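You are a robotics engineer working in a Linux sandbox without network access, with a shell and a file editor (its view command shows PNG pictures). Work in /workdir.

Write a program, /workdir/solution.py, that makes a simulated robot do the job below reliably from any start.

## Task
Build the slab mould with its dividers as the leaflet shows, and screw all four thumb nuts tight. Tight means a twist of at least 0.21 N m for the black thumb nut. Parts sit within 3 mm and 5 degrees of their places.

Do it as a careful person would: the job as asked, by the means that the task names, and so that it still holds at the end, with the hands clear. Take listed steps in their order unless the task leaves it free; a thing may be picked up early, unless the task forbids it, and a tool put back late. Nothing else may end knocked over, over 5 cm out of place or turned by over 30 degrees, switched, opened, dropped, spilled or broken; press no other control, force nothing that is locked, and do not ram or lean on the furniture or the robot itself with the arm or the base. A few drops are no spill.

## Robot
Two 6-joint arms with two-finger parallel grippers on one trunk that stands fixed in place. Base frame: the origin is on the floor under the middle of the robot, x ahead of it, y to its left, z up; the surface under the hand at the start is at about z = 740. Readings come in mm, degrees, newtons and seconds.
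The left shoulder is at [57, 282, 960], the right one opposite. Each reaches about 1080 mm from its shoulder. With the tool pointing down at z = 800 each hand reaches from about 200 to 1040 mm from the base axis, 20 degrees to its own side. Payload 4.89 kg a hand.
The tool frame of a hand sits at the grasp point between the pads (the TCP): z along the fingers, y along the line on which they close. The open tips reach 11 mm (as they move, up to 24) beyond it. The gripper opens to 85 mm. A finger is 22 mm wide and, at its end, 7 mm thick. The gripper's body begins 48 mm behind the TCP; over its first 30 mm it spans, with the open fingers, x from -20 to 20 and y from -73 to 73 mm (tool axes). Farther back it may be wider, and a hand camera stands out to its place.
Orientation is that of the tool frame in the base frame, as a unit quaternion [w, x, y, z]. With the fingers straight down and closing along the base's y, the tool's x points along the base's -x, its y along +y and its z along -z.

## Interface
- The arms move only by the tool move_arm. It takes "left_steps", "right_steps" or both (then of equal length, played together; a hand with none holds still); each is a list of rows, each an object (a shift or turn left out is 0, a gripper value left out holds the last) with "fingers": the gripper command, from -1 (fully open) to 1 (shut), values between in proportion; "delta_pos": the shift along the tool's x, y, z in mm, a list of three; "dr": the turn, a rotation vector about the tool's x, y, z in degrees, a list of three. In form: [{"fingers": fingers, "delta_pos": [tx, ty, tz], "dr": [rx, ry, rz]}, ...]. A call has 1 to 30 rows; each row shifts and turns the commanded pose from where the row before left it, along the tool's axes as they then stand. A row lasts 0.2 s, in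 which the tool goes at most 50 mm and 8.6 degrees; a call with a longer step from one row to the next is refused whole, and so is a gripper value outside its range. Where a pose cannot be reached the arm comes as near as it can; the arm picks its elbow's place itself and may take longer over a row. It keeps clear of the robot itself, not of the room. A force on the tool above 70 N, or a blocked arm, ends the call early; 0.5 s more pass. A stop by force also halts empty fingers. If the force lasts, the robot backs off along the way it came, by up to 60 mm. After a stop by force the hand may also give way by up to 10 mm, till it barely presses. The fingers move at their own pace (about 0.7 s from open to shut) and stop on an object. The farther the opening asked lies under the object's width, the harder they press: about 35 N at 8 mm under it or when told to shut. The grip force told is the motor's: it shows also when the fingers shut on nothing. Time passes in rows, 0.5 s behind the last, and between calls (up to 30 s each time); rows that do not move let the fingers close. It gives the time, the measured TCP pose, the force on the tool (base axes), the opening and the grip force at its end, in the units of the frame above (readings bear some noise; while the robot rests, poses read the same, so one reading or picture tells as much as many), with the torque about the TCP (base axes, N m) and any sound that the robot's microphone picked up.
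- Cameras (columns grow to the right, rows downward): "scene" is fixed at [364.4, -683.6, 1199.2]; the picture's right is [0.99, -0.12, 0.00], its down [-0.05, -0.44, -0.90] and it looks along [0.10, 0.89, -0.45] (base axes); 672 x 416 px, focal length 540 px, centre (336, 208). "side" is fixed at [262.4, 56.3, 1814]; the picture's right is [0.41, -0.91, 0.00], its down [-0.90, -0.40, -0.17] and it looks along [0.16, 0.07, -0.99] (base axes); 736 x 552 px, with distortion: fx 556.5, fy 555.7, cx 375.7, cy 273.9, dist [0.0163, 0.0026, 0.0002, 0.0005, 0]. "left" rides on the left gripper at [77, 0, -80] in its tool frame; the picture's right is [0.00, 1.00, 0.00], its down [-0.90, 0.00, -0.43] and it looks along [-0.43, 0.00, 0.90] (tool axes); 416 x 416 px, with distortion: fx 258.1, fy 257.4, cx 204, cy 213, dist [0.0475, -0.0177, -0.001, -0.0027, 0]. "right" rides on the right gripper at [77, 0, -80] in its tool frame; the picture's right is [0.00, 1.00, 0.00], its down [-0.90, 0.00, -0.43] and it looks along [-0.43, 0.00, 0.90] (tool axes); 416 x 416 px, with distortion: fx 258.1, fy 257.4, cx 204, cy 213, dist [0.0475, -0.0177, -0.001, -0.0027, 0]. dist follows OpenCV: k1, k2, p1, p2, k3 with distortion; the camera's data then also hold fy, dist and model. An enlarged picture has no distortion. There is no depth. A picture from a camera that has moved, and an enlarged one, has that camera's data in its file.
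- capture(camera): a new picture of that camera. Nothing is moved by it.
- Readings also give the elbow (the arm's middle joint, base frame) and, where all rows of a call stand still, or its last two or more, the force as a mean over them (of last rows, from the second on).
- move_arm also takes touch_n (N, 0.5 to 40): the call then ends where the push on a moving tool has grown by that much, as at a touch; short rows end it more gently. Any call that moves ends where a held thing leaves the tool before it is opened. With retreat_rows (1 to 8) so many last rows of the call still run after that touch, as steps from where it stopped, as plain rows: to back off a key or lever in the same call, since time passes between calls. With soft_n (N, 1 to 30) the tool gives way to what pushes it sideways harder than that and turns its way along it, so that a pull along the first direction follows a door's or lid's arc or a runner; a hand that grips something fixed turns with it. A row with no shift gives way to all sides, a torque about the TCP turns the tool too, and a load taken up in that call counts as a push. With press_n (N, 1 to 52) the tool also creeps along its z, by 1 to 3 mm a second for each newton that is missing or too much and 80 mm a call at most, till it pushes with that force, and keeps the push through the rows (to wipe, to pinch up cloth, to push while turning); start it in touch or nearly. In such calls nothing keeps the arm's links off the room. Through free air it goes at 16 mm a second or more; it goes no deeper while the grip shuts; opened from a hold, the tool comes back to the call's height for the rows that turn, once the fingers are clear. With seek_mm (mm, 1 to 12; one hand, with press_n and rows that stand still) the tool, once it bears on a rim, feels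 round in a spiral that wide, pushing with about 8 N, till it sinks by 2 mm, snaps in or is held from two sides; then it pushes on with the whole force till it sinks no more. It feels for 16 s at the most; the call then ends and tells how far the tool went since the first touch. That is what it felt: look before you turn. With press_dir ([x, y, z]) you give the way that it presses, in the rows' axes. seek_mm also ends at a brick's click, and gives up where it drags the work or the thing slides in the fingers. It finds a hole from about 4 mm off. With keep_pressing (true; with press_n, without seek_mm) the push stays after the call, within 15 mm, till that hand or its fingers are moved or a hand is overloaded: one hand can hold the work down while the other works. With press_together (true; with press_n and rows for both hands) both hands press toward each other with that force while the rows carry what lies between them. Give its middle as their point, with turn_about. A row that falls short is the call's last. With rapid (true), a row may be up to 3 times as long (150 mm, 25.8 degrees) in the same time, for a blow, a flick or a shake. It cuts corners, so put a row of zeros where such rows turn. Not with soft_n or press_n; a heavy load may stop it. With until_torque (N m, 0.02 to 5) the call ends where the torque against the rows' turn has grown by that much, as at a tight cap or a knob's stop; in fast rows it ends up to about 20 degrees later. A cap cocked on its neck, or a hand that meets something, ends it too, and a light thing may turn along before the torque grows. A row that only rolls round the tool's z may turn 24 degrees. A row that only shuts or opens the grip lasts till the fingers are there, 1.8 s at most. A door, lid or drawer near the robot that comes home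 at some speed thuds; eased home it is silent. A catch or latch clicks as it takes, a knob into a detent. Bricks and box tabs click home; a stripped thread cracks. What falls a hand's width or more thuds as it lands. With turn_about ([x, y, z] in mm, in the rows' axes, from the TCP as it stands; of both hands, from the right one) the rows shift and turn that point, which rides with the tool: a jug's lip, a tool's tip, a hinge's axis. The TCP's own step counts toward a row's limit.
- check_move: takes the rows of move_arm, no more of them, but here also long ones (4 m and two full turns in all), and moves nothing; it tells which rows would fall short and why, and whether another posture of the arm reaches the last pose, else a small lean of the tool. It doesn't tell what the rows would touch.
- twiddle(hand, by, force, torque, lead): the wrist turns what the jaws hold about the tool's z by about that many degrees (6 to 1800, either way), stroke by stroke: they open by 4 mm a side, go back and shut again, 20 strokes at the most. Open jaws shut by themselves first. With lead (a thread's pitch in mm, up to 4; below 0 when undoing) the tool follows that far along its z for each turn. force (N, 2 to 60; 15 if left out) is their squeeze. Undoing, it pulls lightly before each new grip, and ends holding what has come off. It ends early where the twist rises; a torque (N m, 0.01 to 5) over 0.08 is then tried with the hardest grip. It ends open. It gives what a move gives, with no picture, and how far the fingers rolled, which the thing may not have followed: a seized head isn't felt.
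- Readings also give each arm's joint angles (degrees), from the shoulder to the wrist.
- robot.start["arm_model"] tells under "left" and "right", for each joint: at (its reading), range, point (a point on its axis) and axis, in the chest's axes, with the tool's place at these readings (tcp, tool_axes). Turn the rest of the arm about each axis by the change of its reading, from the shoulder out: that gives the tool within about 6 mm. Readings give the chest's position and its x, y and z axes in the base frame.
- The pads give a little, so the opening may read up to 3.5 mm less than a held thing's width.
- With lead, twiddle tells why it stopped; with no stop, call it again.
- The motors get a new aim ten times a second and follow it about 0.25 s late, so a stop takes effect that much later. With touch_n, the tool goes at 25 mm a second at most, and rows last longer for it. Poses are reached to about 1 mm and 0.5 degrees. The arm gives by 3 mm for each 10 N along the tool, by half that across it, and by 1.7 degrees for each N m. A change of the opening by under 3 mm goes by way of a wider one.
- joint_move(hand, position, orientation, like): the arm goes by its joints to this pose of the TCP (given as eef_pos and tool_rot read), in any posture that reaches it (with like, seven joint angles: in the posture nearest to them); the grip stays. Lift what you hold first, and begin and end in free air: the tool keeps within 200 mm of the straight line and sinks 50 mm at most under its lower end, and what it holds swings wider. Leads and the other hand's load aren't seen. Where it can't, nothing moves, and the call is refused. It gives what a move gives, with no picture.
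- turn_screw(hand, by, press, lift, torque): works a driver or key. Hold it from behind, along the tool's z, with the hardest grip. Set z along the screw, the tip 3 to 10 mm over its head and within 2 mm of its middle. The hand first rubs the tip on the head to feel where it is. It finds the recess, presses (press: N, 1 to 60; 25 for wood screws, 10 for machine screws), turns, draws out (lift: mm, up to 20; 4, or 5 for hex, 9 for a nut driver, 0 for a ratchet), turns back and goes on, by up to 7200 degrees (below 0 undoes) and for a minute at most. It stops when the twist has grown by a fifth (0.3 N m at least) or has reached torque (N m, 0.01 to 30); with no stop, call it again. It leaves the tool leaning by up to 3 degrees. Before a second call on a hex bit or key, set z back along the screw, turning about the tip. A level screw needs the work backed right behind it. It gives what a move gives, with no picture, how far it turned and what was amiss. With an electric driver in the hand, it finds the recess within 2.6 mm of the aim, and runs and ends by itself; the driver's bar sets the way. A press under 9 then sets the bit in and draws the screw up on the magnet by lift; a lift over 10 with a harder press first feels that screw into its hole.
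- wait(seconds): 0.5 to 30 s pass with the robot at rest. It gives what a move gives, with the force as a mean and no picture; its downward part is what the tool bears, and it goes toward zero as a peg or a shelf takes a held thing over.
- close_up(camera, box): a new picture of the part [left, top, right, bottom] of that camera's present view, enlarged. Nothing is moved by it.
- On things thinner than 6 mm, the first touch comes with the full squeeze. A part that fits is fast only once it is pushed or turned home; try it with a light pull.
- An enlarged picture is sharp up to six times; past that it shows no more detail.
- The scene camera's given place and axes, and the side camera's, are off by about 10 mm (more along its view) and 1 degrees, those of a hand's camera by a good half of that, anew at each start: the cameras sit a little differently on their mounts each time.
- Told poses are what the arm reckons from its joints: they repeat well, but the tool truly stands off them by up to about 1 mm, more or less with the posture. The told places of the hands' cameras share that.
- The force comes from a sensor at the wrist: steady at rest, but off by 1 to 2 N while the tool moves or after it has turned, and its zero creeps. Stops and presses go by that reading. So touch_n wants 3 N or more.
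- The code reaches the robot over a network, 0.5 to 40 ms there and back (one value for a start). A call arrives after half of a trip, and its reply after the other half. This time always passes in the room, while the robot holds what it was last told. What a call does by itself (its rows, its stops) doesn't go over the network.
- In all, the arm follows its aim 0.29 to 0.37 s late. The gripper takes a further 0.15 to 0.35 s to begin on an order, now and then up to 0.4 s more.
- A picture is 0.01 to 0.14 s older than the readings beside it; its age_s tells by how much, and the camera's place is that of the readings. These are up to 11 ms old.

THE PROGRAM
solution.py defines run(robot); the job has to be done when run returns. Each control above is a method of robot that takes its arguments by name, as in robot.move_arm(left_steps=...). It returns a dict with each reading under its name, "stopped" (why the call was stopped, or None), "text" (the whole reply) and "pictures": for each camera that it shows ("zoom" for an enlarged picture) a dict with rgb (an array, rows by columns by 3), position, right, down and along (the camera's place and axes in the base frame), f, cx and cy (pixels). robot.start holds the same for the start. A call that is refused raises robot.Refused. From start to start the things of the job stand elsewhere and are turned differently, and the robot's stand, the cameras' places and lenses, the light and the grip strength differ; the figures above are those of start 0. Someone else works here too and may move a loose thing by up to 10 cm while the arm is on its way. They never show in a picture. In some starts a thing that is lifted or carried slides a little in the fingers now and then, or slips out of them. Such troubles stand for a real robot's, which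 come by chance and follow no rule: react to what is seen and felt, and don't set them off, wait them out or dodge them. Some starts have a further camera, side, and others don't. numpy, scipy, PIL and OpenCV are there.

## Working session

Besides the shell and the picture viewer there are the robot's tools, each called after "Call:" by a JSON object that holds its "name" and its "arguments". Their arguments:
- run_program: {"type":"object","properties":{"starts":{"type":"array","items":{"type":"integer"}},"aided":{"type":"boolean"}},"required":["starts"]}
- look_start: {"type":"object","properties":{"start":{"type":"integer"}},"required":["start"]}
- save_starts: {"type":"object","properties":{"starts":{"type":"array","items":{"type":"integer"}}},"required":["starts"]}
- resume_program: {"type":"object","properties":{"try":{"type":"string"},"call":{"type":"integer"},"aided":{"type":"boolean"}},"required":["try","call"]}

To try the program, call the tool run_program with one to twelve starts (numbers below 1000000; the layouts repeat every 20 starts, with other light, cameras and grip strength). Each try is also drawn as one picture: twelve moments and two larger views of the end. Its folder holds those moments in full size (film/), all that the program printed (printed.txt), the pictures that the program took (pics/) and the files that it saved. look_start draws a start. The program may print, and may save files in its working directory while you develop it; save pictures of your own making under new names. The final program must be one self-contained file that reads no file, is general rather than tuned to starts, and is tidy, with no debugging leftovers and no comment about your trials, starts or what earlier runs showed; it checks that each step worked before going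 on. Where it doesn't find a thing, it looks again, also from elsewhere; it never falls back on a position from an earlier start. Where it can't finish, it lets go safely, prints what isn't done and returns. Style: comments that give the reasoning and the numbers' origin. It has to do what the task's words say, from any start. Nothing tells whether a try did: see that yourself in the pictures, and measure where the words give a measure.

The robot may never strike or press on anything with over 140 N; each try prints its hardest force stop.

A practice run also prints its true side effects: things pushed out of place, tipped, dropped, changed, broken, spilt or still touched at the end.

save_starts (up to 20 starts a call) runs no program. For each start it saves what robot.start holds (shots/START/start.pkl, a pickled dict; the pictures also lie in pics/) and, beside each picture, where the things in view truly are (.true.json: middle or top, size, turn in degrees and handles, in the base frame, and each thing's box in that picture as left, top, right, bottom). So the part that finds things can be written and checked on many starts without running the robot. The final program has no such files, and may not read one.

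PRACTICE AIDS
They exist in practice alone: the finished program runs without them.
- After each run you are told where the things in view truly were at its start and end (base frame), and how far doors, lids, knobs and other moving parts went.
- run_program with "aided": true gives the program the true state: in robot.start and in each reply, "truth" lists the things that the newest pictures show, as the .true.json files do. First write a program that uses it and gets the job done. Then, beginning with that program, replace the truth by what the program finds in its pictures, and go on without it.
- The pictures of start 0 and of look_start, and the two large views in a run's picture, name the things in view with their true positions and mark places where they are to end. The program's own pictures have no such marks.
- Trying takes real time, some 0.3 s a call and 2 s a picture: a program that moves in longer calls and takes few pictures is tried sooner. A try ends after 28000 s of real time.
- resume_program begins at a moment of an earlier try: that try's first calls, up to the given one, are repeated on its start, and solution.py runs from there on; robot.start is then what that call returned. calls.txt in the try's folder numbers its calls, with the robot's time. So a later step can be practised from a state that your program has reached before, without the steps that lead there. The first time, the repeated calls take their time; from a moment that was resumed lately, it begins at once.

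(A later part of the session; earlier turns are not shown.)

```bash
cd /workdir && sed -n 1,470p src/f_job.py
```

```text
# ---------------------------------------------------------------------------- the job

def show(frame):  #DEV
    return "[%.2f %.2f %.2f | %.2f %.2f %.2f]" % (*frame[:3, 3], *angles(frame))  #DEV


def note(*words):  #DEV
    print(*words, flush=True)  #DEV


MAP_LOW, MAP_HIGH = (170.0, -680.0), (930.0, 840.0)     # the table as far as the arms reach
REACH = 870.0               # Hand.stretch up to which the arm still has room to move
CRAMPED = 280.0             # Hand.stretch under which a hand at the table meets the robot itself
SHOULDER_ROOM = 380.0       # Hand.stretch under which an arm's shoulder is in the other hand's way
# The leaflet's easel stands behind the base: its foot this far from the mould's middle, and
# reaching at most this far to either side. It leans back by 0.4 mm for each mm of height.
EASEL_FOOT, EASEL_SIDE, EASEL_LEAN = 127.0, 290.0, 0.4
EASEL_ROOM = 150.0          # what that leaves, with 30 mm to spare, at the height of a carried part
MOST_YAW = 125.0            # beyond that the hand's camera stands out toward the easel
# The room's walls stand 360 mm behind the mould and 785 mm to its left. The wrist is 80 mm
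# thick, and the left one stands out by 210 mm.
BACK_ROOM, LEFT_ROOM = 280.0, 570.0
# How high over the table a fallen part is looked for: it may lie on the base, the walls, the
# dividers or their rack. Its size in a plan is near enough within 14 mm of the right level.
FALLEN_LEVELS = (0.0, 20.0, 48.0, 76.0)
GIVERS_SHIFT = 55.0         # from a part's middle; that leaves 15 mm between the two grippers
SLIDE = 7.0                 # allowance for a part that has slid down a little in the fingers
# What the fingertips may read on a part that sits: the 3 mm asked for, less the up to 1.5 mm
# that the arm gives when it presses. Below that the part is missing.
SITS_FROM, SITS_TO = -4.0, 1.5
TIGHT = 0.3                 # N m: the 0.21 asked for, and twice the torque reading's scatter
WOUND_BACK = 85.0           # the hand's yaw on a stud, so that it has room to turn clockwise
ATTEMPTS = 9                # for one part


class Seat:
    """A place on the mould: the part's pose there, in the mould's frame, and what guides it in.

    A guide is (pose of a part that is there already, its kind, a point in that part's frame):
    the middle of a groove or slot. A stud is (pose of its tip, None, its middle).
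    """

    def __init__(self, name, kind, place, guides=(), ledges=()):
        self.name, self.kind, self.place, self.guides = name, kind, place, guides
        # How far over its seat the part may catch on something, from the highest down.
        self.ledges = [z - (place[2, 3] - kind.height) for z in ledges]

    def poses(self):
        """A part without grooves fits either way round."""
        return [self.place] if self.kind.grooved else [self.place, self.place @ pose(yaw=180)]


def leaflet():
    """The seats, in one list for each step of the leaflet."""
    def stud(x, y):
        return pose(x * STUD_X, y * STUD_Y, STUD_TOP), None, np.zeros(3)

    def guide(seat, point):
        local = apply(inv(seat.place), [*point, seat.place[2, 3]])
        return seat.place, seat.kind, local

    long_walls = [Seat(f"{name} long wall", LONG_WALL, pose(0, y * STUD_Y, WALL_TOP, 90 + 90 * y),
                       [stud(-1, y), stud(1, y)], [STUD_TOP, STUD_SHOULDER]) for y, name in ((-1, "far"), (1, "near"))]
    short_walls = [Seat(f"{name} short wall", SHORT_WALL, pose(x * SHORT_WALL_X, 0, WALL_TOP, 90 * x),
                        [guide(wall, (x * SHORT_WALL_X, y * (STUD_Y - 7.5))) for wall, y in zip(long_walls, (-1, 1))],
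                        [WALL_TOP]) for x, name in ((-1, "right"), (1, "left"))]
    long_dividers = [Seat(f"{name} long divider", LONG_DIVIDER, pose(0, y * LONG_DIVIDER_Y, DIVIDER_TOP),
                          [guide(wall, (x * (SHORT_WALL_X - 5.5), y * LONG_DIVIDER_Y))
                           for wall, x in zip(short_walls, (-1, 1))],
                          [WALL_TOP]) for y, name in ((-1, "far"), (1, "near"))]
    # Chamfers guide the short dividers on all sides, so the studs place them well enough.
    near_studs = [stud(-1, 1), stud(1, 1)]
    short_dividers = [Seat(f"short divider {k + 1}", SHORT_DIVIDER, pose(x, 0, DIVIDER_TOP, 90),
                           near_studs, [DIVIDER_TOP, WALL_TOP, DIVIDER_TOP / 2])
                      for k, x in enumerate(SHORT_DIVIDER_X)]
    batten_top = WALL_TOP + BATTEN.height
    battens = [Seat(f"{name} batten", BATTEN, pose(x * STUD_X, 0, batten_top, 90),
                    near_studs, [STUD_TOP, STUD_SHOULDER]) for x, name in ((-1, "right"), (1, "left"))]
    # The nuts go on from left to right, so that each arm can take those on its own side.
    nuts = [[Seat(f"{depth} {side} thumb nut", NUT, pose(x * STUD_X, y * STUD_Y, batten_top + NUT.height),
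                  [stud(x, y)], [STUD_TOP])]
            for x, side in ((1, "left"), (-1, "right")) for y, depth in ((-1, "far"), (1, "near"))]
    return [long_walls, short_walls, long_dividers, short_dividers, battens, *nuts]


def stopovers(kind):
    """Where a part can be stood on the mould, within reach of both hands and a quarter turn from its seats.

    Walls stand on the liner, battens on the dividers, nuts on the middle of a batten.
    """
    if kind.perch is None:
        return []
    spots = [(x * STUD_X, 0) for x in (-1, 1)] if kind is NUT else [(0, yaw) for yaw in (0, 180)]
    return [Seat("stopover", kind, pose(x, 0, kind.perch + kind.height, yaw)) for x, yaw in spots]


class Held:
    """A part in a hand, or under it: its pose in the hand's frame, and where it came from."""

    def __init__(self, hand, kind, place, gripped=False):
        self.hand, self.kind, self.origin = hand, kind, place
        self.in_hand = inv(hand.pose) @ place
        if gripped:     # the flat pads centre the part and set it square
            yaw, pitch, _ = angles(self.in_hand)
            self.in_hand = pose(self.in_hand[0, 3], 0, self.in_hand[2, 3], 180 * round(yaw / 180), pitch)

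    def sight(self, free, search):
        """The fit of the part's outline in a new picture, and its pose in the hand by that."""
        hand, outline = self.hand, self.kind.outline
        if self.kind is not NUT:
            # The camera sees the part from beside the fingers to a little behind itself. Of the
            # edges across the part, only those below the camera are taken.
            x = apply(self.in_hand, outline[:, :3])[:, 0] - hand.lens[0]
            seen = (x > -22) & (x < np.where(np.abs(outline[:, 4]) > 0.99, -hand.lens[0] - 16, 20))
            if self.kind.width < 10:
                # A sheet's side, seen at a glancing angle, can pass for its top: that edge is left out.
                seen &= outline[:, 4] * apply(inv(self.in_hand), hand.lens)[1] < self.kind.width / 2 + 0.3
            outline = outline[seen]
        view = hand.zoom(apply(hand.pose @ self.in_hand, outline[:, :3]), 8)
        frame = view.told @ inv(CAMERA_ON_HAND)     # a picture tells the hand's pose with more digits
        fit = Fit([view], frame @ self.in_hand, outline, self.kind, free, search)
        note("  sight", show(inv(self.in_hand) @ inv(frame) @ fit.pose), f"{fit.along:.2f} {fit.across:.2f} g {getattr(fit, 'growth', 0):.2f}", "gap", hand.gap)  #DEV
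        return fit, inv(frame) @ fit.pose

    def is_gripped(self):
        """Checks the grip by the opening and by eye, and takes the part's place between the pads from that."""
        if not self.kind.width - 3.5 < self.hand.gap < self.kind.width + 2:
            return False
        fit, in_hand = self.sight(SHIFT, 3)
        self.in_hand[1, 3] = in_hand[1, 3]
        return fit.across > 0.5

    def feet(self):
        return apply(self.in_hand, [(x * self.kind.length / 2, 0, -self.kind.height) for x in (-1, 1)])

    def loaded_end(self, force, torque):
        """Which end bears a push from below: 1 or -1 along the hand's x, 0 for both."""
        lever = -1000 * torque[1] / max(force[2], 1.0) - self.in_hand[0, 3]
        return int(np.sign(lever)) if abs(lever) > self.kind.length / 4 else 0

    def search(self, aim, force, end):
        """Poses of the hand that move a caught end round in rings, while the other end stays.

        A ring begins where a chamfer would push the part: along the sideways force.
        """
        middle = pose(self.in_hand[0, 3])
        first = math.atan2(force[1], force[0])
        for radius in (1.0, 1.8, 2.6):
            for turn in first + np.linspace(0, 2 * math.pi, 8, endpoint=False):
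                x, y = radius * math.cos(turn), radius * math.sin(turn)
                swing = math.degrees(end * y / self.kind.length)
                yield aim @ middle @ pose(x, y / 2 if end else y, 0, swing) @ inv(middle)


class Job:
    def __init__(self, robot):
        self.robot = robot
        self.left, self.right = Hand(robot, "left"), Hand(robot, "right")
        self.active = None
        self.mould = None
        self.home = None        # the mould's middle where it was first seen; the room is reckoned from it
        self.overview = []
        self.guesses = {}       # for each kind, where loose parts were seen
        self.dropped = False    # whether a part has slipped out since the last one was fitted
        self.steps = leaflet()
        self.done = []

    @property
    def table(self):
        return 740.0 if self.mould is None else self.mould[2, 3] - LINER_OVER_TABLE

    @property
    def clear(self):
        """The height of the TCP at which open fingers pass over all parts, nuts on the studs too."""
        return self.table + 145

    def open_seats(self):
        return [seat for step in self.steps for seat in step if seat not in self.done]

    # ------------------------------------------------------------------------ getting about

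    def other(self, hand):
        return self.left if hand is self.right else self.right

    def parking(self, hand, upright=False):
        """Out at its own side; or folded upright, which turns the arm's shoulder away from the table."""
        if upright:
            return pose(260, 280 * hand.outward, 1360)
        y = min(520.0, (0.0 if self.home is None else self.home[1]) + LEFT_ROOM - 140) if hand is self.left else -520.0
        return pose(420, y, 1040, yaw_of(hand.aim) if hand.held else 0)

    def park(self, hand, upright=False):
        hand.travel(self.parking(hand, upright), over=950)

    def use(self, hand, spot=None):
        """Clears the other arm out of this hand's way, also to a spot; calibrates its camera at its first use."""
        other = self.other(hand)
        upright = spot is not None and other.stretch(spot) < SHOULDER_ROOM
        if apart(other.aim, self.parking(other, upright)) > 5:
            if self.active is hand:
                self.park(hand)
            self.park(other, upright)
        self.active = hand
        if hand.liner_height is None:
            self.calibrate(hand)
        self.mould = at_height(self.mould, hand.liner_height)
        return hand

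    def carry_height(self, held):
        """The TCP's height at which the part's foot passes 30 mm over the nuts on the studs."""
        return self.table + 130 + held.kind.height - held.in_hand[2, 3]

    def move(self, hand, goal, gap=None):
        """Takes a hand, and what it holds, over all parts to a pose, keeping in front of the easel."""
        over = self.carry_height(hand.held) if hand.held else self.clear
        ends = hand.held.feet() if hand.held else np.array([(0, y, 0) for y in (-50, 50)])
        limit = self.home[0] + EASEL_ROOM
        stops = []
        if abs(yaw_of(goal) - yaw_of(hand.aim)) > 25:
            x, y, z = hand.aim[:3, 3]
            x = min(x, limit - np.linalg.norm(ends[:, :2], axis=1).max())
            stops = [pose(x, y, z, yaw_of(end)) for end in (hand.aim, goal)]
        if abs(goal[1, 3] - hand.aim[1, 3]) > 60:
            for end in [goal] if stops else [hand.aim, goal]:
                excess = apply(end, ends)[:, 0].max() - limit
                stops += [shifted(end, -excess)] if excess > 0 else []
        for stop in stops:
            hand.travel(at_height(stop, max(stop[2, 3], over)), over)
        hand.travel(goal, over, gap)

    def within_room(self, goal):
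        """A viewing pose, drawn in as far as it takes to keep the hand off the easel and the walls."""
        x, y, z = goal[:3, 3] - (*self.home, self.table)
        excess = apply(goal, [0, 0, WRIST_HEIGHT])[0] - self.home[0] - BACK_ROOM
        if abs(y) < EASEL_SIDE + 80:
            excess = max(excess, x + 45 - EASEL_FOOT - EASEL_LEAN * z)
        return shifted(goal, -max(excess, 0), -max(y + 50 - LEFT_ROOM, 0))

    def can_take(self, hand, goal):
        return hand.stretch(goal) < REACH and abs(yaw_of(goal)) < MOST_YAW and hand.can_roll_to(goal)

    # ------------------------------------------------------------------------ looking round

    def look_down(self, hand, x, y):
        """A picture from 420 mm over the table, above the easel; it covers some 320 by 600 mm."""
        goal = hand.over((x, y, self.table), 420, pitch=12)
        hand.travel(goal if self.home is None else self.within_room(goal), over=self.table + 210, gap=FULL_GAP)
        return hand.look()

    def find_mould(self, hand):
        """Finds the liner from high up, looking where it was last and then all over the table."""
        spots = [(540, 90), (420, -60), (420, 300), (660, 300), (660, -60)]
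        if self.mould is not None:
            spots.insert(0, (self.mould[0, 3] + 10, self.mould[1, 3]))
        for x, y in spots:
            x = min(x, hand.axis[0] + math.sqrt(max(740 ** 2 - (y - hand.axis[1]) ** 2, 300 ** 2)))
            view = self.look_down(hand, x, y)
            guess = Plan([view], self.table + LINER_OVER_TABLE, MAP_LOW, MAP_HIGH, 2.0).liner()
            if guess is not None:
                fit = Fit([view], guess, LINER_OUTLINE, "liner", LEVEL, search=8, reach=5)
                note("mould", fit)  #DEV
                self.mould = fit.pose if fit.sure() else guess
                self.home = self.mould[:2, 3] if self.home is None else self.home
                return
        raise Trouble("the mould base is not to be seen")

    def calibrate(self, hand):
        """Finds how the hand's camera really sits, from views of the liner at many poses.

        Heights tell the camera's lean, shifts its turn, yaws its place beside the fingers and
        pitches its place along them. The poses change little by little, so each view is foreseen well enough.
        """
        hand.mount = np.eye(4)
        self.find_mould(hand)
        turn = yaw_of(self.mould) - 90
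        corners = [(x, y, 0) for x in (-107, 107) for y in (-78, 78)]
        sightings, unclear = [], 0
        for yaw, pitch, height, aside in ((0, 0, 400, 0), (0, 0, 220, 0), (0, -20, 240, 0), (30, 10, 260, 0),
                                          (80, 0, 230, 0), (80, 0, 380, 0), (0, 14, 300, -120), (0, 14, 300, 120),
                                          (-80, 0, 380, 0), (-80, 0, 230, 0)):
            ahead = height * math.tan(math.radians(14 - 0.9 * pitch))
            goal = hand.over(self.mould[:3, 3], height, turn + yaw, pitch, ahead, aside)
            excess = max(0.0, hand.stretch(goal) - 820)     # a stretched arm looks from nearer itself
            goal[:2, 3] -= excess * (goal[:2, 3] - hand.axis[:2]) / np.linalg.norm(goal[:2, 3] - hand.axis[:2])
            hand.travel(goal, over=self.clear)
            rough = Fit([hand.look()], self.mould, LINER_OUTLINE, "liner", LEVEL_AND_HEIGHT, search=12, reach=7)
            views = [hand.zoom(apply(rough.pose, corner), 30) for corner in corners]
            fit = Fit(views, rough.pose, LINER_OUTLINE, "liner", range(6), reach=3)
            if not fit.sure(0.45):
                unclear += 1
                continue
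            sightings += [(view.told, rows, apply(inv(view.camera), spots)) for view, rows, spots in fit.matches]
            hand.mount, self.mould, miss = solve_mount(sightings, hand.mount, self.mould)
        note("calib", show(hand.mount), show(self.mould), f"{miss:.3f}", unclear)  #DEV
        if unclear > 2 or miss > 0.5:
            raise Trouble(f"the {hand.side} camera's views of the liner do not agree")
        hand.liner_height = self.mould[2, 3]

    def survey(self):
        """Pictures of the whole table, in two rows, each hand taking its own side."""
        views = []
        for hand in (self.right, self.left) if self.active is self.right else (self.left, self.right):
            self.use(hand)
            near_y, far_y = self.home[1] + np.array((150, 400) if hand is self.left else (-160, -400))
            for x, y in ((650, near_y), (400, near_y), (400, far_y), (650, far_y)):
                views.append(self.look_down(hand, x, y))
        self.overview, self.guesses = views, {}

    def perched(self, kind, points):
        """Whether points lie on the mould, clear of its seats, where a loose part may stand."""
        x, y, _ = np.moveaxis(np.abs(apply(inv(self.mould), points)), -1, 0)
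        return (kind.perch is not None) & (np.abs(x - STUD_X * (kind is NUT)) < kind.length / 2 + 14) & (y < 70)

    def perch_level(self, kind):
        return self.mould[2, 3] + kind.perch + kind.height

    def at_rest(self, kind, place):
        """The pose, at the height at which a loose part's top is at that spot. A fallen one may lie at any."""
        if kind is not kind.upright:
            return place
        return at_height(place, self.perch_level(kind) if self.perched(kind, place[:3, 3]) else self.table + kind.rest)

    def loose_parts(self, plan, kind, allowed=True):
        """(score, pose) of the parts of a kind that a plan shows, other than those fitted; the best first."""
        # The table's rim is of the long walls' wood; other parts may lie over it.
        mask = plan.table(0 if kind.upright is LONG_WALL else 24)
        if kind is kind.upright and plan.z > self.table + kind.rest + 10:
            mask = self.perched(kind, plan.points)
        elif kind is kind.upright:
            local = np.abs(apply(inv(self.mould), plan.points))
            mask &= (local[..., 0] > BASE_SIZE[0] / 2 + 4) | (local[..., 1] > BASE_SIZE[1] / 2 + 8)
        found = []
        for score, place in plan.find(kind, mask & allowed):
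            behind, aside = place[:2, 3] - self.home
            on_easel = behind > EASEL_FOOT and abs(aside) < 170
            if behind < BACK_ROOM and abs(aside) < LEFT_ROOM + 30 and not on_easel:
                found.append((score, place))
        return found

    def guesses_for(self, kind):
        """Where the overview shows parts of a kind, in the order in which they are to be taken."""
        if kind in self.guesses:
            return self.guesses[kind]
        if kind is kind.upright:
            plan = Plan(self.overview, self.table + kind.rest, MAP_LOW, MAP_HIGH, 2.0)
            found = self.loose_parts(plan, kind, ~plan.leaflet())
            if kind.perch is not None:
                plan = Plan(self.overview, self.perch_level(kind), self.mould[:2, 3] - 220, self.mould[:2, 3] + 220, 2.0)
                found = sorted(found + self.loose_parts(plan, kind), key=lambda item: -item[0])
            places = [place for _, place in found]
            count = sum(seat.kind is kind for seat in self.open_seats())
            # Nuts go from left to right; other parts from the outside in, which makes room for the next.
            likely = sorted(places[:count], key=lambda p: -p[1, 3] if kind is NUT else -apart(p, self.mould))
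            places = likely + places[count:count + 1]
        else:
            plans = [Plan(self.overview, self.table + kind.rest + z, MAP_LOW, MAP_HIGH, 3.0) for z in FALLEN_LEVELS]
            found = [item for plan in plans for item in self.loose_parts(plan, kind) if item[0] > 0.4]
            places = []
            for _, place in sorted(found, key=lambda item: -item[0]):
                if len(places) < 3 and all(apart(place, better) > 60 for better in places):
                    places.append(place)
        note("guesses", kind.name, [(round(s, 2), *np.round(p[:3, 3]).tolist()) for s, p in found])  #DEV
        self.guesses[kind] = places
        return places

    def find_part(self, seats):
        """A hand, and the shape and exact pose of a loose part for these seats; that pose becomes the first guess.

        If no guess holds, all the table is looked at again, also for parts that have fallen over.
        One that was dropped may lie in the way of others, so it comes first.
        """
        kind = seats[0].kind
        for again in (False, True):
            if again or not self.overview:
                self.survey()
            for shape in filter(None, (kind.fallen, kind) if self.dropped else (kind, kind.fallen if again else None)):
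                guesses = self.guesses_for(shape)
                while guesses:
                    hand = self.use(self.choose_hand(guesses[0], seats), guesses[0])
                    if (place := self.inspect(hand, shape, guesses[0])) is not None:
                        guesses[0] = place
                        return hand, shape, place
                    guesses.pop(0)
        raise Trouble(f"no loose {kind.name} is to be seen")

    def viewpoint(self, hand, kind, guess):
        """A pose that the arm can take to see all of a part, at best from straight above; or None."""
        height = 210 if kind is NUT else 290 if kind is LONG_WALL or kind is not kind.upright else 250
        along, lean = (0, 0) if kind is NUT else (wrap(yaw_of(guess), 180), 18)
        back, across = (along - math.copysign(turn, along) for turn in (180, 90))
        slant = 0.35 * height
        for yaw, pitch, ahead in ((along, lean, 0), (along, 0, slant), (back, lean, 0), (back, 0, slant),
                                  (across, 0, slant)):
            goal = self.within_room(hand.over(guess[:3, 3], height, yaw, pitch, ahead))
            if self.can_take(hand, goal) and hand.can_go(goal):
                return goal
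        return None

    def inspect(self, hand, kind, guess):
        """Looks closely at a part. Its exact pose, or None if none is thereabouts."""
        for _ in range(3):
            guess = self.at_rest(kind, guess)
            if (goal := self.viewpoint(hand, kind, guess)) is None:
                return None
            self.move(hand, goal, gap=FULL_GAP)
            views = [hand.look()]
            levels = [guess[2, 3]] if kind is kind.upright else self.table + kind.rest + np.array(FALLEN_LEVELS)
            plans = [Plan(views, z, guess[:2, 3] - 260, guess[:2, 3] + 260, 1.5) for z in levels]
            found = [(score - apart(place, guess) / 150, place)
                     for plan in plans for score, place in self.loose_parts(plan, kind) if score > 0.35]
            if not found:
                return None
            place = self.at_rest(kind, max(found, key=lambda item: item[0])[1])
            note("inspect", kind.name, show(guess), "->", show(place), [round(s, 2) for s, _ in found])  #DEV
            if apart(place, guess) < 15 and (kind is NUT or abs(wrap(yaw_of(place) - yaw_of(guess), 180)) < 8):
                break
            guess = place
        if kind is NUT:
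            views, free = [hand.zoom(place[:3, 3], 25)], SHIFT
        else:
            halves = [[(0, 0, 0), (x * kind.length / 2, 0, 0)] for x in (-1, 1)]
            views, free = [hand.zoom(apply(place, half), kind.width / 2 + 8) for half in halves], LEVEL_AND_HEIGHT
        # Grooves and slots tell which way round a part is. A fallen part's height is known only roughly.
        turns = (0, 180) if kind.grooved or kind is not kind.upright else (0,)
        lifts, reach = ((0,), 1.5) if kind is kind.upright else ((-20, -10, 0, 10), 3.0)
        fits = [Fit(views, place @ pose(0, 0, lift, turn), kind.outline, kind, free, search=5, reach=reach)
                for turn in turns for lift in lifts]
        best = max(fits, key=lambda fit: fit.along + fit.across)
        note("  fits", best, [(round(f.along, 2), round(f.across, 2), round(f.pose[2, 3])) for f in fits])  #DEV
        return self.at_rest(kind, best.pose) if best.sure(0.7) else None

    # ------------------------------------------------------------------------ picking up

    def choose_hand(self, guess, seats):
        """The hand that has to stretch least for a part and the nearest of its seats."""
        def stretch(hand):
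            if hand.stretch(guess) < CRAMPED:
                return REACH
            return max(hand.stretch(guess), min(hand.stretch(self.mould @ seat.place) for seat in seats))

        # A change of hands takes time, so the one at work goes on while it has room to spare.
        if stretch(self.active) < REACH - 90:
            return self.active
        return min((self.left, self.right), key=stretch)

    def room(self, grip, gap):
        """How far the gripper, at a pose and opening, stays from the mould as it stands by now."""
        points = apply(inv(self.mould) @ grip, gripper_outline(gap))
        boxes = [(np.eye(4), BASE_SIZE)] + [(seat.place, (seat.kind.length, seat.kind.width)) for seat in self.done]
        boxes += [(pose(x * STUD_X, y * STUD_Y, STUD_TOP), (8, 8)) for x in (-1, 1) for y in (-1, 1)]
        room = math.inf
        for top, size in boxes:
            local = apply(inv(top), points)
            outside = np.maximum(np.abs(local[local[:, 2] < 1.5, :2]) - np.array(size) / 2, 0)
            room = np.linalg.norm(outside, axis=1).min(initial=room)
        return room

    def ways(self, hand, kind, place, seats):
        """The ways to take a part to a seat, as (the hand's pose on the part, seat, the part's pose in it).

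        The best come first: those that grip the middle, where the part's weight cannot turn it
        in the fingers, and that roll the wrist least. A part that is handed over has no place.
        """
        z = TIP_REACH - kind.grip_depth
        if kind is NUT:
            grips = [pose(0, 0, z, yaw) for yaw in (0, 45, -45, 60, -60, 90, -90)]
        else:
            # A short wall may stand so near the mould that its middle cannot be reached. These
            # shifts keep an end or a groove under the camera.
            shifts = (0, -11, -23, 35, 47) if kind is SHORT_WALL else (0,)
```

```bash
cd /workdir && sed -n 470,930p src/f_job.py
```

```text
            shifts = (0, -11, -23, 35, 47) if kind is SHORT_WALL else (0,)
            grips = [pose(yaw=turn) @ pose(shift, 0, z) for shift in shifts for turn in (0, 180)]
        ways = []
        for grip, (order, seat) in itertools.product(grips, enumerate(seats)):
            # A nut goes on its stud with the hand wound back, whatever its grip.
            wound_back = pose(*apply(self.mould, seat.place[:3, 3]), WOUND_BACK - yaw_of(grip))
            for target in [inv(self.mould) @ wound_back] if kind is NUT else seat.poses():
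                ends = [end @ grip for end in (place, self.mould @ target) if end is not None]
                if all(self.can_take(hand, end) and self.room(end, kind.opening) > 3 for end in ends):
                    cost = 30 * abs(grip[0, 3]) + 100 * order + sum(abs(yaw_of(end)) for end in ends)
                    ways.append((cost, ends, (grip, seat, target)))
        return [way[1:] for way in sorted(ways, key=lambda way: way[0])]

    def choose_way(self, hand, kind, place, seats, skip=0):
        """The best way that the arm can really go, after passing over `skip` of them; or None."""
        ways = self.ways(hand, kind, place, seats)
        skip %= max(len(ways), 1)
        return next((way for ends, way in ways[skip:] + ways[:skip] if self.can_dip(hand, *ends)), None)

    def can_dip(self, hand, *goals):
        return hand.can_go(*[stop for goal in goals for stop in (raised(goal, 120), goal, raised(goal, 120))])

    def draw_aside(self, hand, place, by):
        """Slides a part along its own y, with the fingertips on its top."""
        note("== draw aside", by)  #DEV
        self.move(hand, pose(*place[:2, 3], self.clear, wrap(yaw_of(place) + 90, 180)), gap=40)
        hand.feel_down(place[2, 3] + TIP_REACH + 8, 5, touch=8)
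        if hand.feel_down(place[2, 3] + TIP_REACH - 8, 1.5) and hand.pose[2, 3] < place[2, 3] + TIP_REACH + 3:
            pressed = raised(hand.aim, -3)      # some 6 N
            hand.follow([pressed] + hand.line(pressed, shifted(pressed, *by * place[:2, 1]), speed=4))
        hand.go(raised(hand.aim, 20))

    def lookout(self, hand, kind, goal):
        """The pose just off a part from which the camera sees its landmark, if any, from straight above."""
        return goal @ pose(-kind.landmark - hand.lens[0] if kind.landmark else 0, 0, kind.grip_depth + 12)

    def come_down(self, hand, kind, goal):
        self.move(hand, at_height(goal, max(self.clear, goal[2, 3])), gap=kind.opening)
        if hand.feel(goal, 5, touch=8):
            raise Trouble(f"the hand met something on its way to the {kind.name}")
        hand.go(goal)

    def pick(self, hand, kind, place, grip):
        """Comes down to a part, makes sure that it is still there, and lifts it."""
        self.come_down(hand, kind, self.lookout(hand, kind, place @ grip))
        fit, _ = Held(hand, kind, place).sight(SHIFT if kind is NUT else LEVEL, 5)
        if not fit.sure() or kind is NUT and apart(fit.pose, place) > 2:
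            raise Trouble(f"the {kind.name} is no longer where it was seen")
        # A nut is now seen at a slant, less exactly than before.
        return self.lift(self.grasp(hand, kind, place if kind is NUT else fit.pose, grip))

    def grasp(self, hand, kind, place, grip):
        """Grips the part that is just before the fingers."""
        goal = place @ grip
        above = backed(goal, kind.grip_depth + 12)
        hand.go(above)
        hand.align(above, np.array([[-30, 0, -TIP_REACH], [30, 0, -TIP_REACH]]), 0.5)
        if kind.height < kind.grip_depth:
            # A sheet that lies flat: the tips feel for what it lies on, and leave room for their swing.
            if hand.feel(goal, 1.5, touch=4):
                hand.go(raised(hand.aim, 2.5))
        elif hand.feel(goal, 4, touch=6):
            raise Trouble(f"the fingers met something on their way to the {kind.name}")
        hand.open_to(0)
        held = Held(hand, kind, place, gripped=True)
        if not held.is_gripped():
            hand.open_to(kind.opening)
            hand.go(above)
            raise Trouble(f"the fingers missed the {kind.name}")
        note("  in hand", show(held.in_hand))  #DEV
        hand.held = held
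        return held

    def lift(self, held):
        """Slowly while the part may still rub on what it stands in, then up to the height for carrying."""
        hand = held.hand
        if not hand.follow(hand.line(hand.aim, raised(hand.aim, 24), 6, eased=False), still=0):
            raise Trouble(f"lifting the {held.kind.name} was stopped: {hand.reply['stopped']}")
        hand.go(at_height(hand.aim, self.carry_height(held)), speed=30)
        return held

    def release(self, held):
        hand = held.hand
        hand.open_to(held.kind.opening)
        hand.held = None
        hand.go(backed(hand.aim, held.kind.grip_depth + 10), speed=15)

    def set_down(self, held, place):
        """Stands the held part on a place, by feel, and lets go; gives its pose there."""
        hand = held.hand
        goal = place @ inv(held.in_hand)
        self.move(hand, at_height(goal, self.carry_height(held)))
        if not hand.feel(raised(goal, 30), 5, touch=6):
            hand.align(raised(goal, 30), held.feet(), 0.4)
        hand.feel_down(goal[2, 3] - 4, 2.0)
        standing = hand.pose @ held.in_hand
        self.release(held)
        return pose(*standing[:2, 3], place[2, 3], yaw_of(standing))

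    # ------------------------------------------------------------------------ fallen parts

    def bare_share(self, view, kind, place, x, side):
        """How much bare table or liner a view shows where a finger would come down beside a fallen part."""
        along, out = np.meshgrid(x + np.arange(-13, 14), side * (kind.width / 2 + np.arange(6, 18)))
        rgb = view.colours(apply(place, np.stack([along, out, np.full(out.shape, -kind.height)], axis=-1)))
        return float(np.mean(np.maximum(likeness(rgb, "table"), likeness(rgb, "shaded liner")) > 0.5))

    def choose_giver(self, hand, kind, place):
        """A hand and its grip across a fallen part that is under this hand's camera.

        If the fingers have no room beside the part, it is drawn aside instead, and None is given.
        """
        view = hand.look()
        bare = {(end, side): self.bare_share(view, kind, place, end * GIVERS_SHIFT, side)
                for end in (-1, 1) for side in (-1, 1)}
        note("  bare", bare)  #DEV
        on_top = place[2, 3] > self.table + WALL_TOP + 10      # of the mould or the rack
        for giver in (hand, self.other(hand)):
            # The edge that belongs on top has to face the other hand; with a wall either will do.
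            for end in (1, -1) if kind.upright.grooved else (-giver.outward,):
                grip = pose(yaw=90 - 90 * end) @ pose(GIVERS_SHIFT, 0, tip_reach(kind.opening) - kind.grip_depth)
                goal = place @ grip
                if ((on_top or min(bare[end, -1], bare[end, 1]) > 0.85) and giver.stretch(goal) < REACH
                        and giver.can_roll_to(goal, spare=3) and self.can_dip(self.use(giver, place), goal)):
                    return giver, grip
        left, right = (bare[-1, side] + bare[1, side] for side in (1, -1))
        self.draw_aside(self.use(hand, place), place, math.copysign(25, left - right))
        return None

    def hand_over(self, flat, grip):
        """The other hand takes a part that is held across its height, as it would take it if it stood."""
        giver, taker, kind = flat.hand, self.other(flat.hand), flat.kind.upright
        # The hands lean by 45 degrees, each to its own side, where both arms have room for that
        # and the taker sees the part against the table.
        spot = self.home[0] + 20, np.clip(giver.aim[1, 3], -200, 280), self.table + 210
        self.move(self.use(giver), pose(*spot, roll=45 * taker.outward))
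        top = pose(0, taker.outward * kind.height / 2, -kind.width / 2, roll=-90 * taker.outward)
        place = giver.pose @ pose(*flat.in_hand[:3, 3]) @ top @ pose(yaw=yaw_of(grip))
        lookout = self.lookout(taker, kind, place @ grip)
        taker.go(backed(lookout, 80), gap=kind.opening)
        taker.go(lookout, speed=20)
        fit, _ = Held(taker, kind, place).sight(LEVEL, 5)
        if fit.across < 0.5:
            raise Trouble(f"the {kind.name} is not to be seen in the other hand")
        # Where its end does not stand out, the giver's measure of its place along itself is kept.
        place = fit.pose if fit.along > 0.5 else fit.pose @ pose((inv(fit.pose) @ place)[0, 3])
        held = self.grasp(taker, kind, place, grip)
        held.origin = raised(flat.origin, kind.height - kind.width)
        self.release(flat)
        giver.go(backed(giver.aim, 60))
        self.use(taker)
        return held

    # ------------------------------------------------------------------------ fitting in

    def sight_guides(self, hand, seat, yaw, search):
        """Corrects the mould's pose by a seat's guides, as a hand at the yaw for that seat sees them.

        False if one of them is not within `search` mm of where it should be.
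        """
        expected, seen = [], []
        for frame, kind, point in seat.guides:
            frame = self.mould @ frame
            spot = apply(frame, point)
            height = self.clear + hand.lens[2] - spot[2]
            # As nearly from above as the arm's reach and the easel allow.
            for ahead in np.arange(10, 0.6 * height, 5):
                goal = hand.over(spot, height, yaw, 0, ahead)
                if hand.stretch(goal) < REACH and apart(self.within_room(goal), goal) == 0:
                    break
            self.move(hand, goal, gap=seat.kind.opening)
            view = hand.zoom(spot, 20 + search)
            if kind is None:
                found = find_stud(view, frame, search)
            else:
                fit = Fit([view], frame, near(kind.outline, point, 22), kind, SHIFT, search)
                note("  guide", fit)  #DEV
                found = apply(fit.pose, point) if fit.sure(0.4) else None
            if found is None:
                return False
            note("  guide off", np.round((found - spot) @ goal[:3, :3], 2))  #DEV
            expected.append(spot)
            seen.append(found)
        expected, seen = np.array(expected), np.array(seen)
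        turn = 0.0
        if len(seen) == 2:
            (ex, ey, _), (sx, sy, _) = expected[1] - expected[0], seen[1] - seen[0]
            turn = wrap(math.degrees(math.atan2(sy, sx) - math.atan2(ey, ex)))
            note("  span", round(math.hypot(sx, sy) - math.hypot(ex, ey), 2), "turn", round(turn, 2))  #DEV
            if abs(math.hypot(sx, sy) - math.hypot(ex, ey)) > 3:    # more than the parts' play
                return False
        self.mould = pose(*seen.mean(axis=0), turn) @ pose(*-expected.mean(axis=0)) @ self.mould
        return True

    def locate_seat(self, hand, grip, seat, target):
        """Measures where the seat is, while the hand is still empty and hides nothing of it."""
        if not self.sight_guides(hand, seat, yaw_of(self.mould @ target @ grip), 5.5):
            before = self.mould     # someone may have moved the mould
            self.find_mould(hand)
            moved = apart(before, self.mould) > 15 or abs(wrap(yaw_of(before) - yaw_of(self.mould))) > 5
            note("  refound", moved, show(inv(before) @ self.mould))  #DEV
            self.mould = self.mould if moved else before
            # If it has not been moved, feeling for the seat will do even without its guides.
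            if not self.sight_guides(hand, seat, yaw_of(self.mould @ target @ grip), 15) and moved:
                raise Trouble(f"the seat of the {seat.name} is not to be seen")

    def line_up(self, held, seat, goal):
        """Holds the part exactly over its seat, and takes the load there as zero.

        It is clear of the highest ledge even if it has slid down to the fingertips.
        """
        hand, start = held.hand, raised(goal, seat.ledges[0] + held.kind.grip_depth + 3)
        self.move(hand, start)
        hand.tare()
        hand.align(start, held.feet(), 0.35)
        hand.tare()

    def insert(self, held, seat, place):
        """Lowers the part into its seat by feel. True if it seems to have gone all the way."""
        hand, ledges = held.hand, list(seat.ledges)
        goal = place @ inv(held.in_hand)
        self.line_up(held, seat, goal)
        aim = at_height(goal, hand.aim[2, 3])
        caught_at, caught_end, search, one_sided = math.inf, 0, None, 0.0
        seated = min(SLIDE + 2, ledges[-1] - 3)
        for _ in range(90):
            force, torque = hand.load(held.kind.height - held.in_hand[2, 3])
            height = hand.pose[2, 3] - goal[2, 3]
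            note("  down", show(inv(goal) @ hand.pose), np.round(force, 1), np.round(torque, 2))  #DEV
            # A push at one end shows in the torque as well. The readings scatter by 0.5 N, and a
            # batten tips in the fingers at 2.4 N, so a light push of that sort counts if it is read twice.
            before, one_sided = one_sided, (force[2] + 2000 * abs(torque[1]) / held.kind.length) / 2
            push = max(force[2], one_sided)
            caught = push > 2.2 or min(one_sided, before) > 1.2
            if caught and height < seated:
                return True
            if max(np.linalg.norm(force[:2]), abs(torque[2]) / 0.1) > (3.0 if caught else 1.4):
                # It rubs: give way by what the arm's springiness has stored.
                aim = aim @ pose(*np.clip(0.3 * force[:2], -0.9, 0.9), 0, np.clip(1.7 * torque[2], -0.4, 0.4))
            elif caught and height < min(held.kind.grip_depth, seat.ledges[-1] - 3):
                return True     # past all ledges: it must have slid far down in the fingers
            elif caught:
                end = held.loaded_end(force, torque)
                if height < caught_at - 2.5 or end not in (0, caught_end):
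                    caught_at, caught_end, search = height, end, held.search(aim, force, end)
                    note("  search", end)  #DEV
                # It slides on the ledge under a light push, and sinks where it fits.
                z = aim[2, 3] + (push > 4.5)
                if (aim := next(search, None)) is None:
                    return False
                aim = at_height(aim, z)
            elif any(-4 < height - ledge < SLIDE + 6 for ledge in ledges):
                # Near a ledge it goes step by step, since a touch on the move pushes too hard.
                aim = raised(aim, -1 if push > 1.2 else -2)
            else:
                stop = max([ledge + SLIDE + 3 for ledge in ledges if ledge < height] + [-8])
                touched = hand.feel_down(goal[2, 3] + stop, 2.5, 5)
                aim, height = hand.aim, hand.pose[2, 3] - goal[2, 3]
                if stop < 0 and height < seated:
                    note("  seated", touched, show(inv(goal) @ hand.pose))  #DEV
                    return touched
                if touched:
                    ledges.append(height)
            hand.follow([aim], still=3)
        return False

    def press_home(self, hand, kind, place):
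        """Presses on the middle of a part's top with the shut fingers; gives how high that stands over its seat."""
        hand.open_to(0)
        # Turned across the part, the 22 mm wide tips cannot miss even a sheet's edge.
        yaw = yaw_of(hand.aim)
        above = pose(*place[:2, 3], hand.aim[2, 3], yaw - math.copysign(90, yaw - hand.heading(place)))
        hand.go(above)
        hand.feel_down(place[2, 3] + TIP_REACH - 8, 1.5, touch=8)
        high = hand.pose[2, 3] - TIP_REACH - place[2, 3]
        note("  placed", round(high, 2))  #DEV
        hand.go(above, gap=kind.opening)
        if high < SITS_FROM:
            raise Slipped(f"the {kind.name} is not in its seat")
        return high

    def fit_part(self, held, grip, seat, target):
        """Puts the held part into its seat, and makes sure that it sits."""
        hand, kind, origin, place = held.hand, held.kind, held.origin, self.mould @ target
        for _ in range(2):
            try:
                if not self.insert(held, seat, place):
                    self.lift(held)
                    continue
                self.release(held)
            except Slipped:     # right over its seat, it may well have dropped in
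                if apart(hand.pose @ held.in_hand, place) > 4:
                    raise
            high = self.press_home(hand, kind, place)
            if high < SITS_TO:
                return
            held = self.grasp(hand, kind, raised(place, high), grip)
            held.origin = origin
            self.lift(held)
        raise Trouble(f"the {seat.name} does not go in")

    def fit_nut(self, held, seat, target):
        """Sets the held nut on its stud and turns it down till it is tight."""
        hand, thread = held.hand, seat.ledges[0] - 1    # the stud's chamfer enters without turning
        goal = self.mould @ target @ inv(held.in_hand)
        try:
            self.line_up(held, seat, goal)
            hand.feel_down(goal[2, 3] + 2, 1.0)
        except Slipped:         # right over its stud, it may well have dropped onto it
            if apart(hand.pose, goal) > 4:
                raise
            high = self.press_home(hand, NUT, self.mould @ target)
            hand.go(at_height(goal, hand.aim[2, 3]), raised(goal, high))
        note("  nut down", show(inv(goal) @ hand.pose))  #DEV
        if not -3 < hand.pose[2, 3] - goal[2, 3] - thread < SLIDE + 1:
            raise Trouble(f"the {seat.name} does not meet its stud")
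        hand.held, sunk = None, 0.0
        # Nearly a turn starts the thread; then the fingers take hold at their full depth again.
        for by in [340] + [1800] * 7:
            rolled, tight = hand.twiddle(by, TIGHT)
            sunk += THREAD_PITCH * rolled / 360
            note("  twiddled", rolled, tight, show(inv(goal) @ hand.pose), "gap", hand.gap)  #DEV
            if hand.gap < NUT.width:
                break
            if tight and sunk > thread - 2:
                hand.go(raised(hand.aim, NUT.grip_depth + 10), speed=15)
                return
            hand.go(raised(goal, max(thread - sunk, 0)))
        raise GiveUp(f"the {seat.name} does not run down its thread and come tight")

    # ------------------------------------------------------------------------ the order of work

    def find_way(self, hand, place, seats, skip):
        """(hand, the part's pose as it sees that, way) to one of the seats, trying this hand first; or None."""
        for hand in (hand, self.other(hand)):
            if not (seats and self.ways(hand, seats[0].kind, place, seats)):
                continue
            if hand is not self.active:     # each hand goes by its own camera
                seen = self.inspect(self.use(hand, place), seats[0].kind, place)
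                place = place if seen is None else seen
            if (way := self.choose_way(hand, seats[0].kind, place, seats, skip)) is not None:
                return hand, place, way
        return None

    def make_ready(self, hand, kind, place):
        """Helps a part along that neither hand can take straight to its seat."""
        # A wrist may be unable to turn a wall's grooves inward in one go, or an arm to reach both ends of the way.
        if (found := self.find_way(hand, place, stopovers(kind), 0)) is not None:
            note("== stopover")  #DEV
            hand, place, (grip, _, target) = found
            self.guesses[kind][0] = self.set_down(self.pick(hand, kind, place, grip), self.mould @ target)
        elif kind is BATTEN and self.room(raised(place, TIP_REACH - kind.grip_depth), kind.opening) < 5:
            self.draw_aside(self.use(hand, place), place, math.copysign(22, -apply(inv(place), self.mould[:3, 3])[1]))
        else:
            self.guesses[kind].pop(0)
            raise Trouble(f"neither hand finds a way to take the {kind.name}")

    def attempt_standing(self, hand, place, seats, skip):
        """Takes a part that stands as it should. Gives the seat that it filled, or None if it only made it ready."""
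        kind = seats[0].kind
        if (found := self.find_way(hand, place, seats, skip)) is None:
            return self.make_ready(hand, kind, place)
        hand, place, (grip, seat, target) = found
        note("==", seat.name, hand.side, "t", hand.reply["time"], "grip", show(grip))  #DEV
        self.locate_seat(hand, grip, seat, target)
        held = self.pick(hand, kind, place, grip)
        if kind is NUT:
            self.fit_nut(held, seat, target)
        else:
            self.fit_part(held, grip, seat, target)
        self.guesses[kind].pop(0)
        return seat

    def attempt_fallen(self, hand, place, seats):
        """Takes a part that lies on its side. A wall is stood on the liner; a divider cannot stand but in its seat."""
        kind = seats[0].kind
        if (choice := self.choose_giver(hand, kind.fallen, place)) is None:
            return None
        giver, across = choice
        note("== fallen", kind.name, giver.side, show(place), show(across))  #DEV
        taker = self.use(self.other(giver))
        if (way := self.choose_way(taker, kind, None, stopovers(kind) or seats)) is None:
            raise Trouble(f"the {taker.side} hand finds no way to a seat for the {kind.name}")
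        grip, seat, target = way
        if seat in seats:
            self.locate_seat(taker, grip, seat, target)
        self.come_down(self.use(giver, place), kind.fallen, raised(place @ across, 20))
        held = self.hand_over(self.lift(self.grasp(giver, kind.fallen, place, across)), grip)
        self.guesses[kind.fallen].pop(0)
        if seat not in seats:
            self.guesses_for(kind).insert(0, self.set_down(held, self.mould @ target))
            self.dropped = False
            return None
        self.fit_part(held, grip, seat, target)
        return seat

    def attempt(self, seats, number):
        # After a few failures another part of the kind gets its turn; that may make room as well.
        if number % 3 == 2 and (guesses := self.guesses.get(seats[0].kind)) and not self.perched(seats[0].kind, guesses[0][:3, 3]):
            guesses.append(guesses.pop(0))
        hand, shape, place = self.find_part(seats)
        if shape is not shape.upright:
            return self.attempt_fallen(hand, place, seats)
        # What has failed twice is not tried a third time in the same way.
        return self.attempt_standing(hand, place, seats, skip=number // 2)

    def free_hands(self):
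        """Raises empty hands clear, and puts back what a hand still holds."""
        for hand in (self.left, self.right):
            if hand.held is None and hand.aim[2, 3] < self.clear - 2:
                hand.go(at_height(hand.aim, self.clear), speed=20)
        for hand in (self.left, self.right):
            if hand.held is not None:
                self.use(hand, hand.held.origin)
                self.set_down(self.lift(hand.held), hand.held.origin)

    def fill(self, seats):
        for number in range(ATTEMPTS):
            try:
                self.free_hands()
                if (seat := self.attempt(seats, number)) is not None:
                    self.done.append(seat)
                    self.dropped = False
                    return
            except (Trouble, self.robot.Refused) as trouble:
                print("Trying again:", trouble)
                note("!! failure:", trouble)  #DEV
                if isinstance(trouble, Slipped):
                    self.dropped, self.overview = True, []
        raise GiveUp(f"no {seats[0].kind.name} went in at {ATTEMPTS} attempts")

    def work(self):
        for step in self.steps:
            while seats := [seat for seat in step if seat not in self.done]:
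                self.fill(seats)
        self.free_hands()
        self.park(self.active)

    def let_go(self):
        """Ends with empty hands: a part that cannot be put back is lowered till it bears on something."""
        try:
            self.free_hands()
        except (Trouble, self.robot.Refused):
            for hand in (self.left, self.right):
                if hand.held is not None:
                    held, hand.held = hand.held, None
                    hand.feel_down(self.table + TIP_REACH + 2, 3)
                    hand.open_to(held.kind.opening)
                    hand.follow(hand.line(hand.aim, at_height(hand.aim, self.clear), 20))


def run(robot):
    job = Job(robot)
    try:
        job.work()
    except (Trouble, GiveUp, robot.Refused) as reason:
        print("Stopped:", reason)
    finally:
        job.let_go()
        left_over = [seat.name for seat in job.open_seats()]
        print("Not done: " + ", ".join(left_over) if left_over else "The mould is built and its four nuts are tight.")
```

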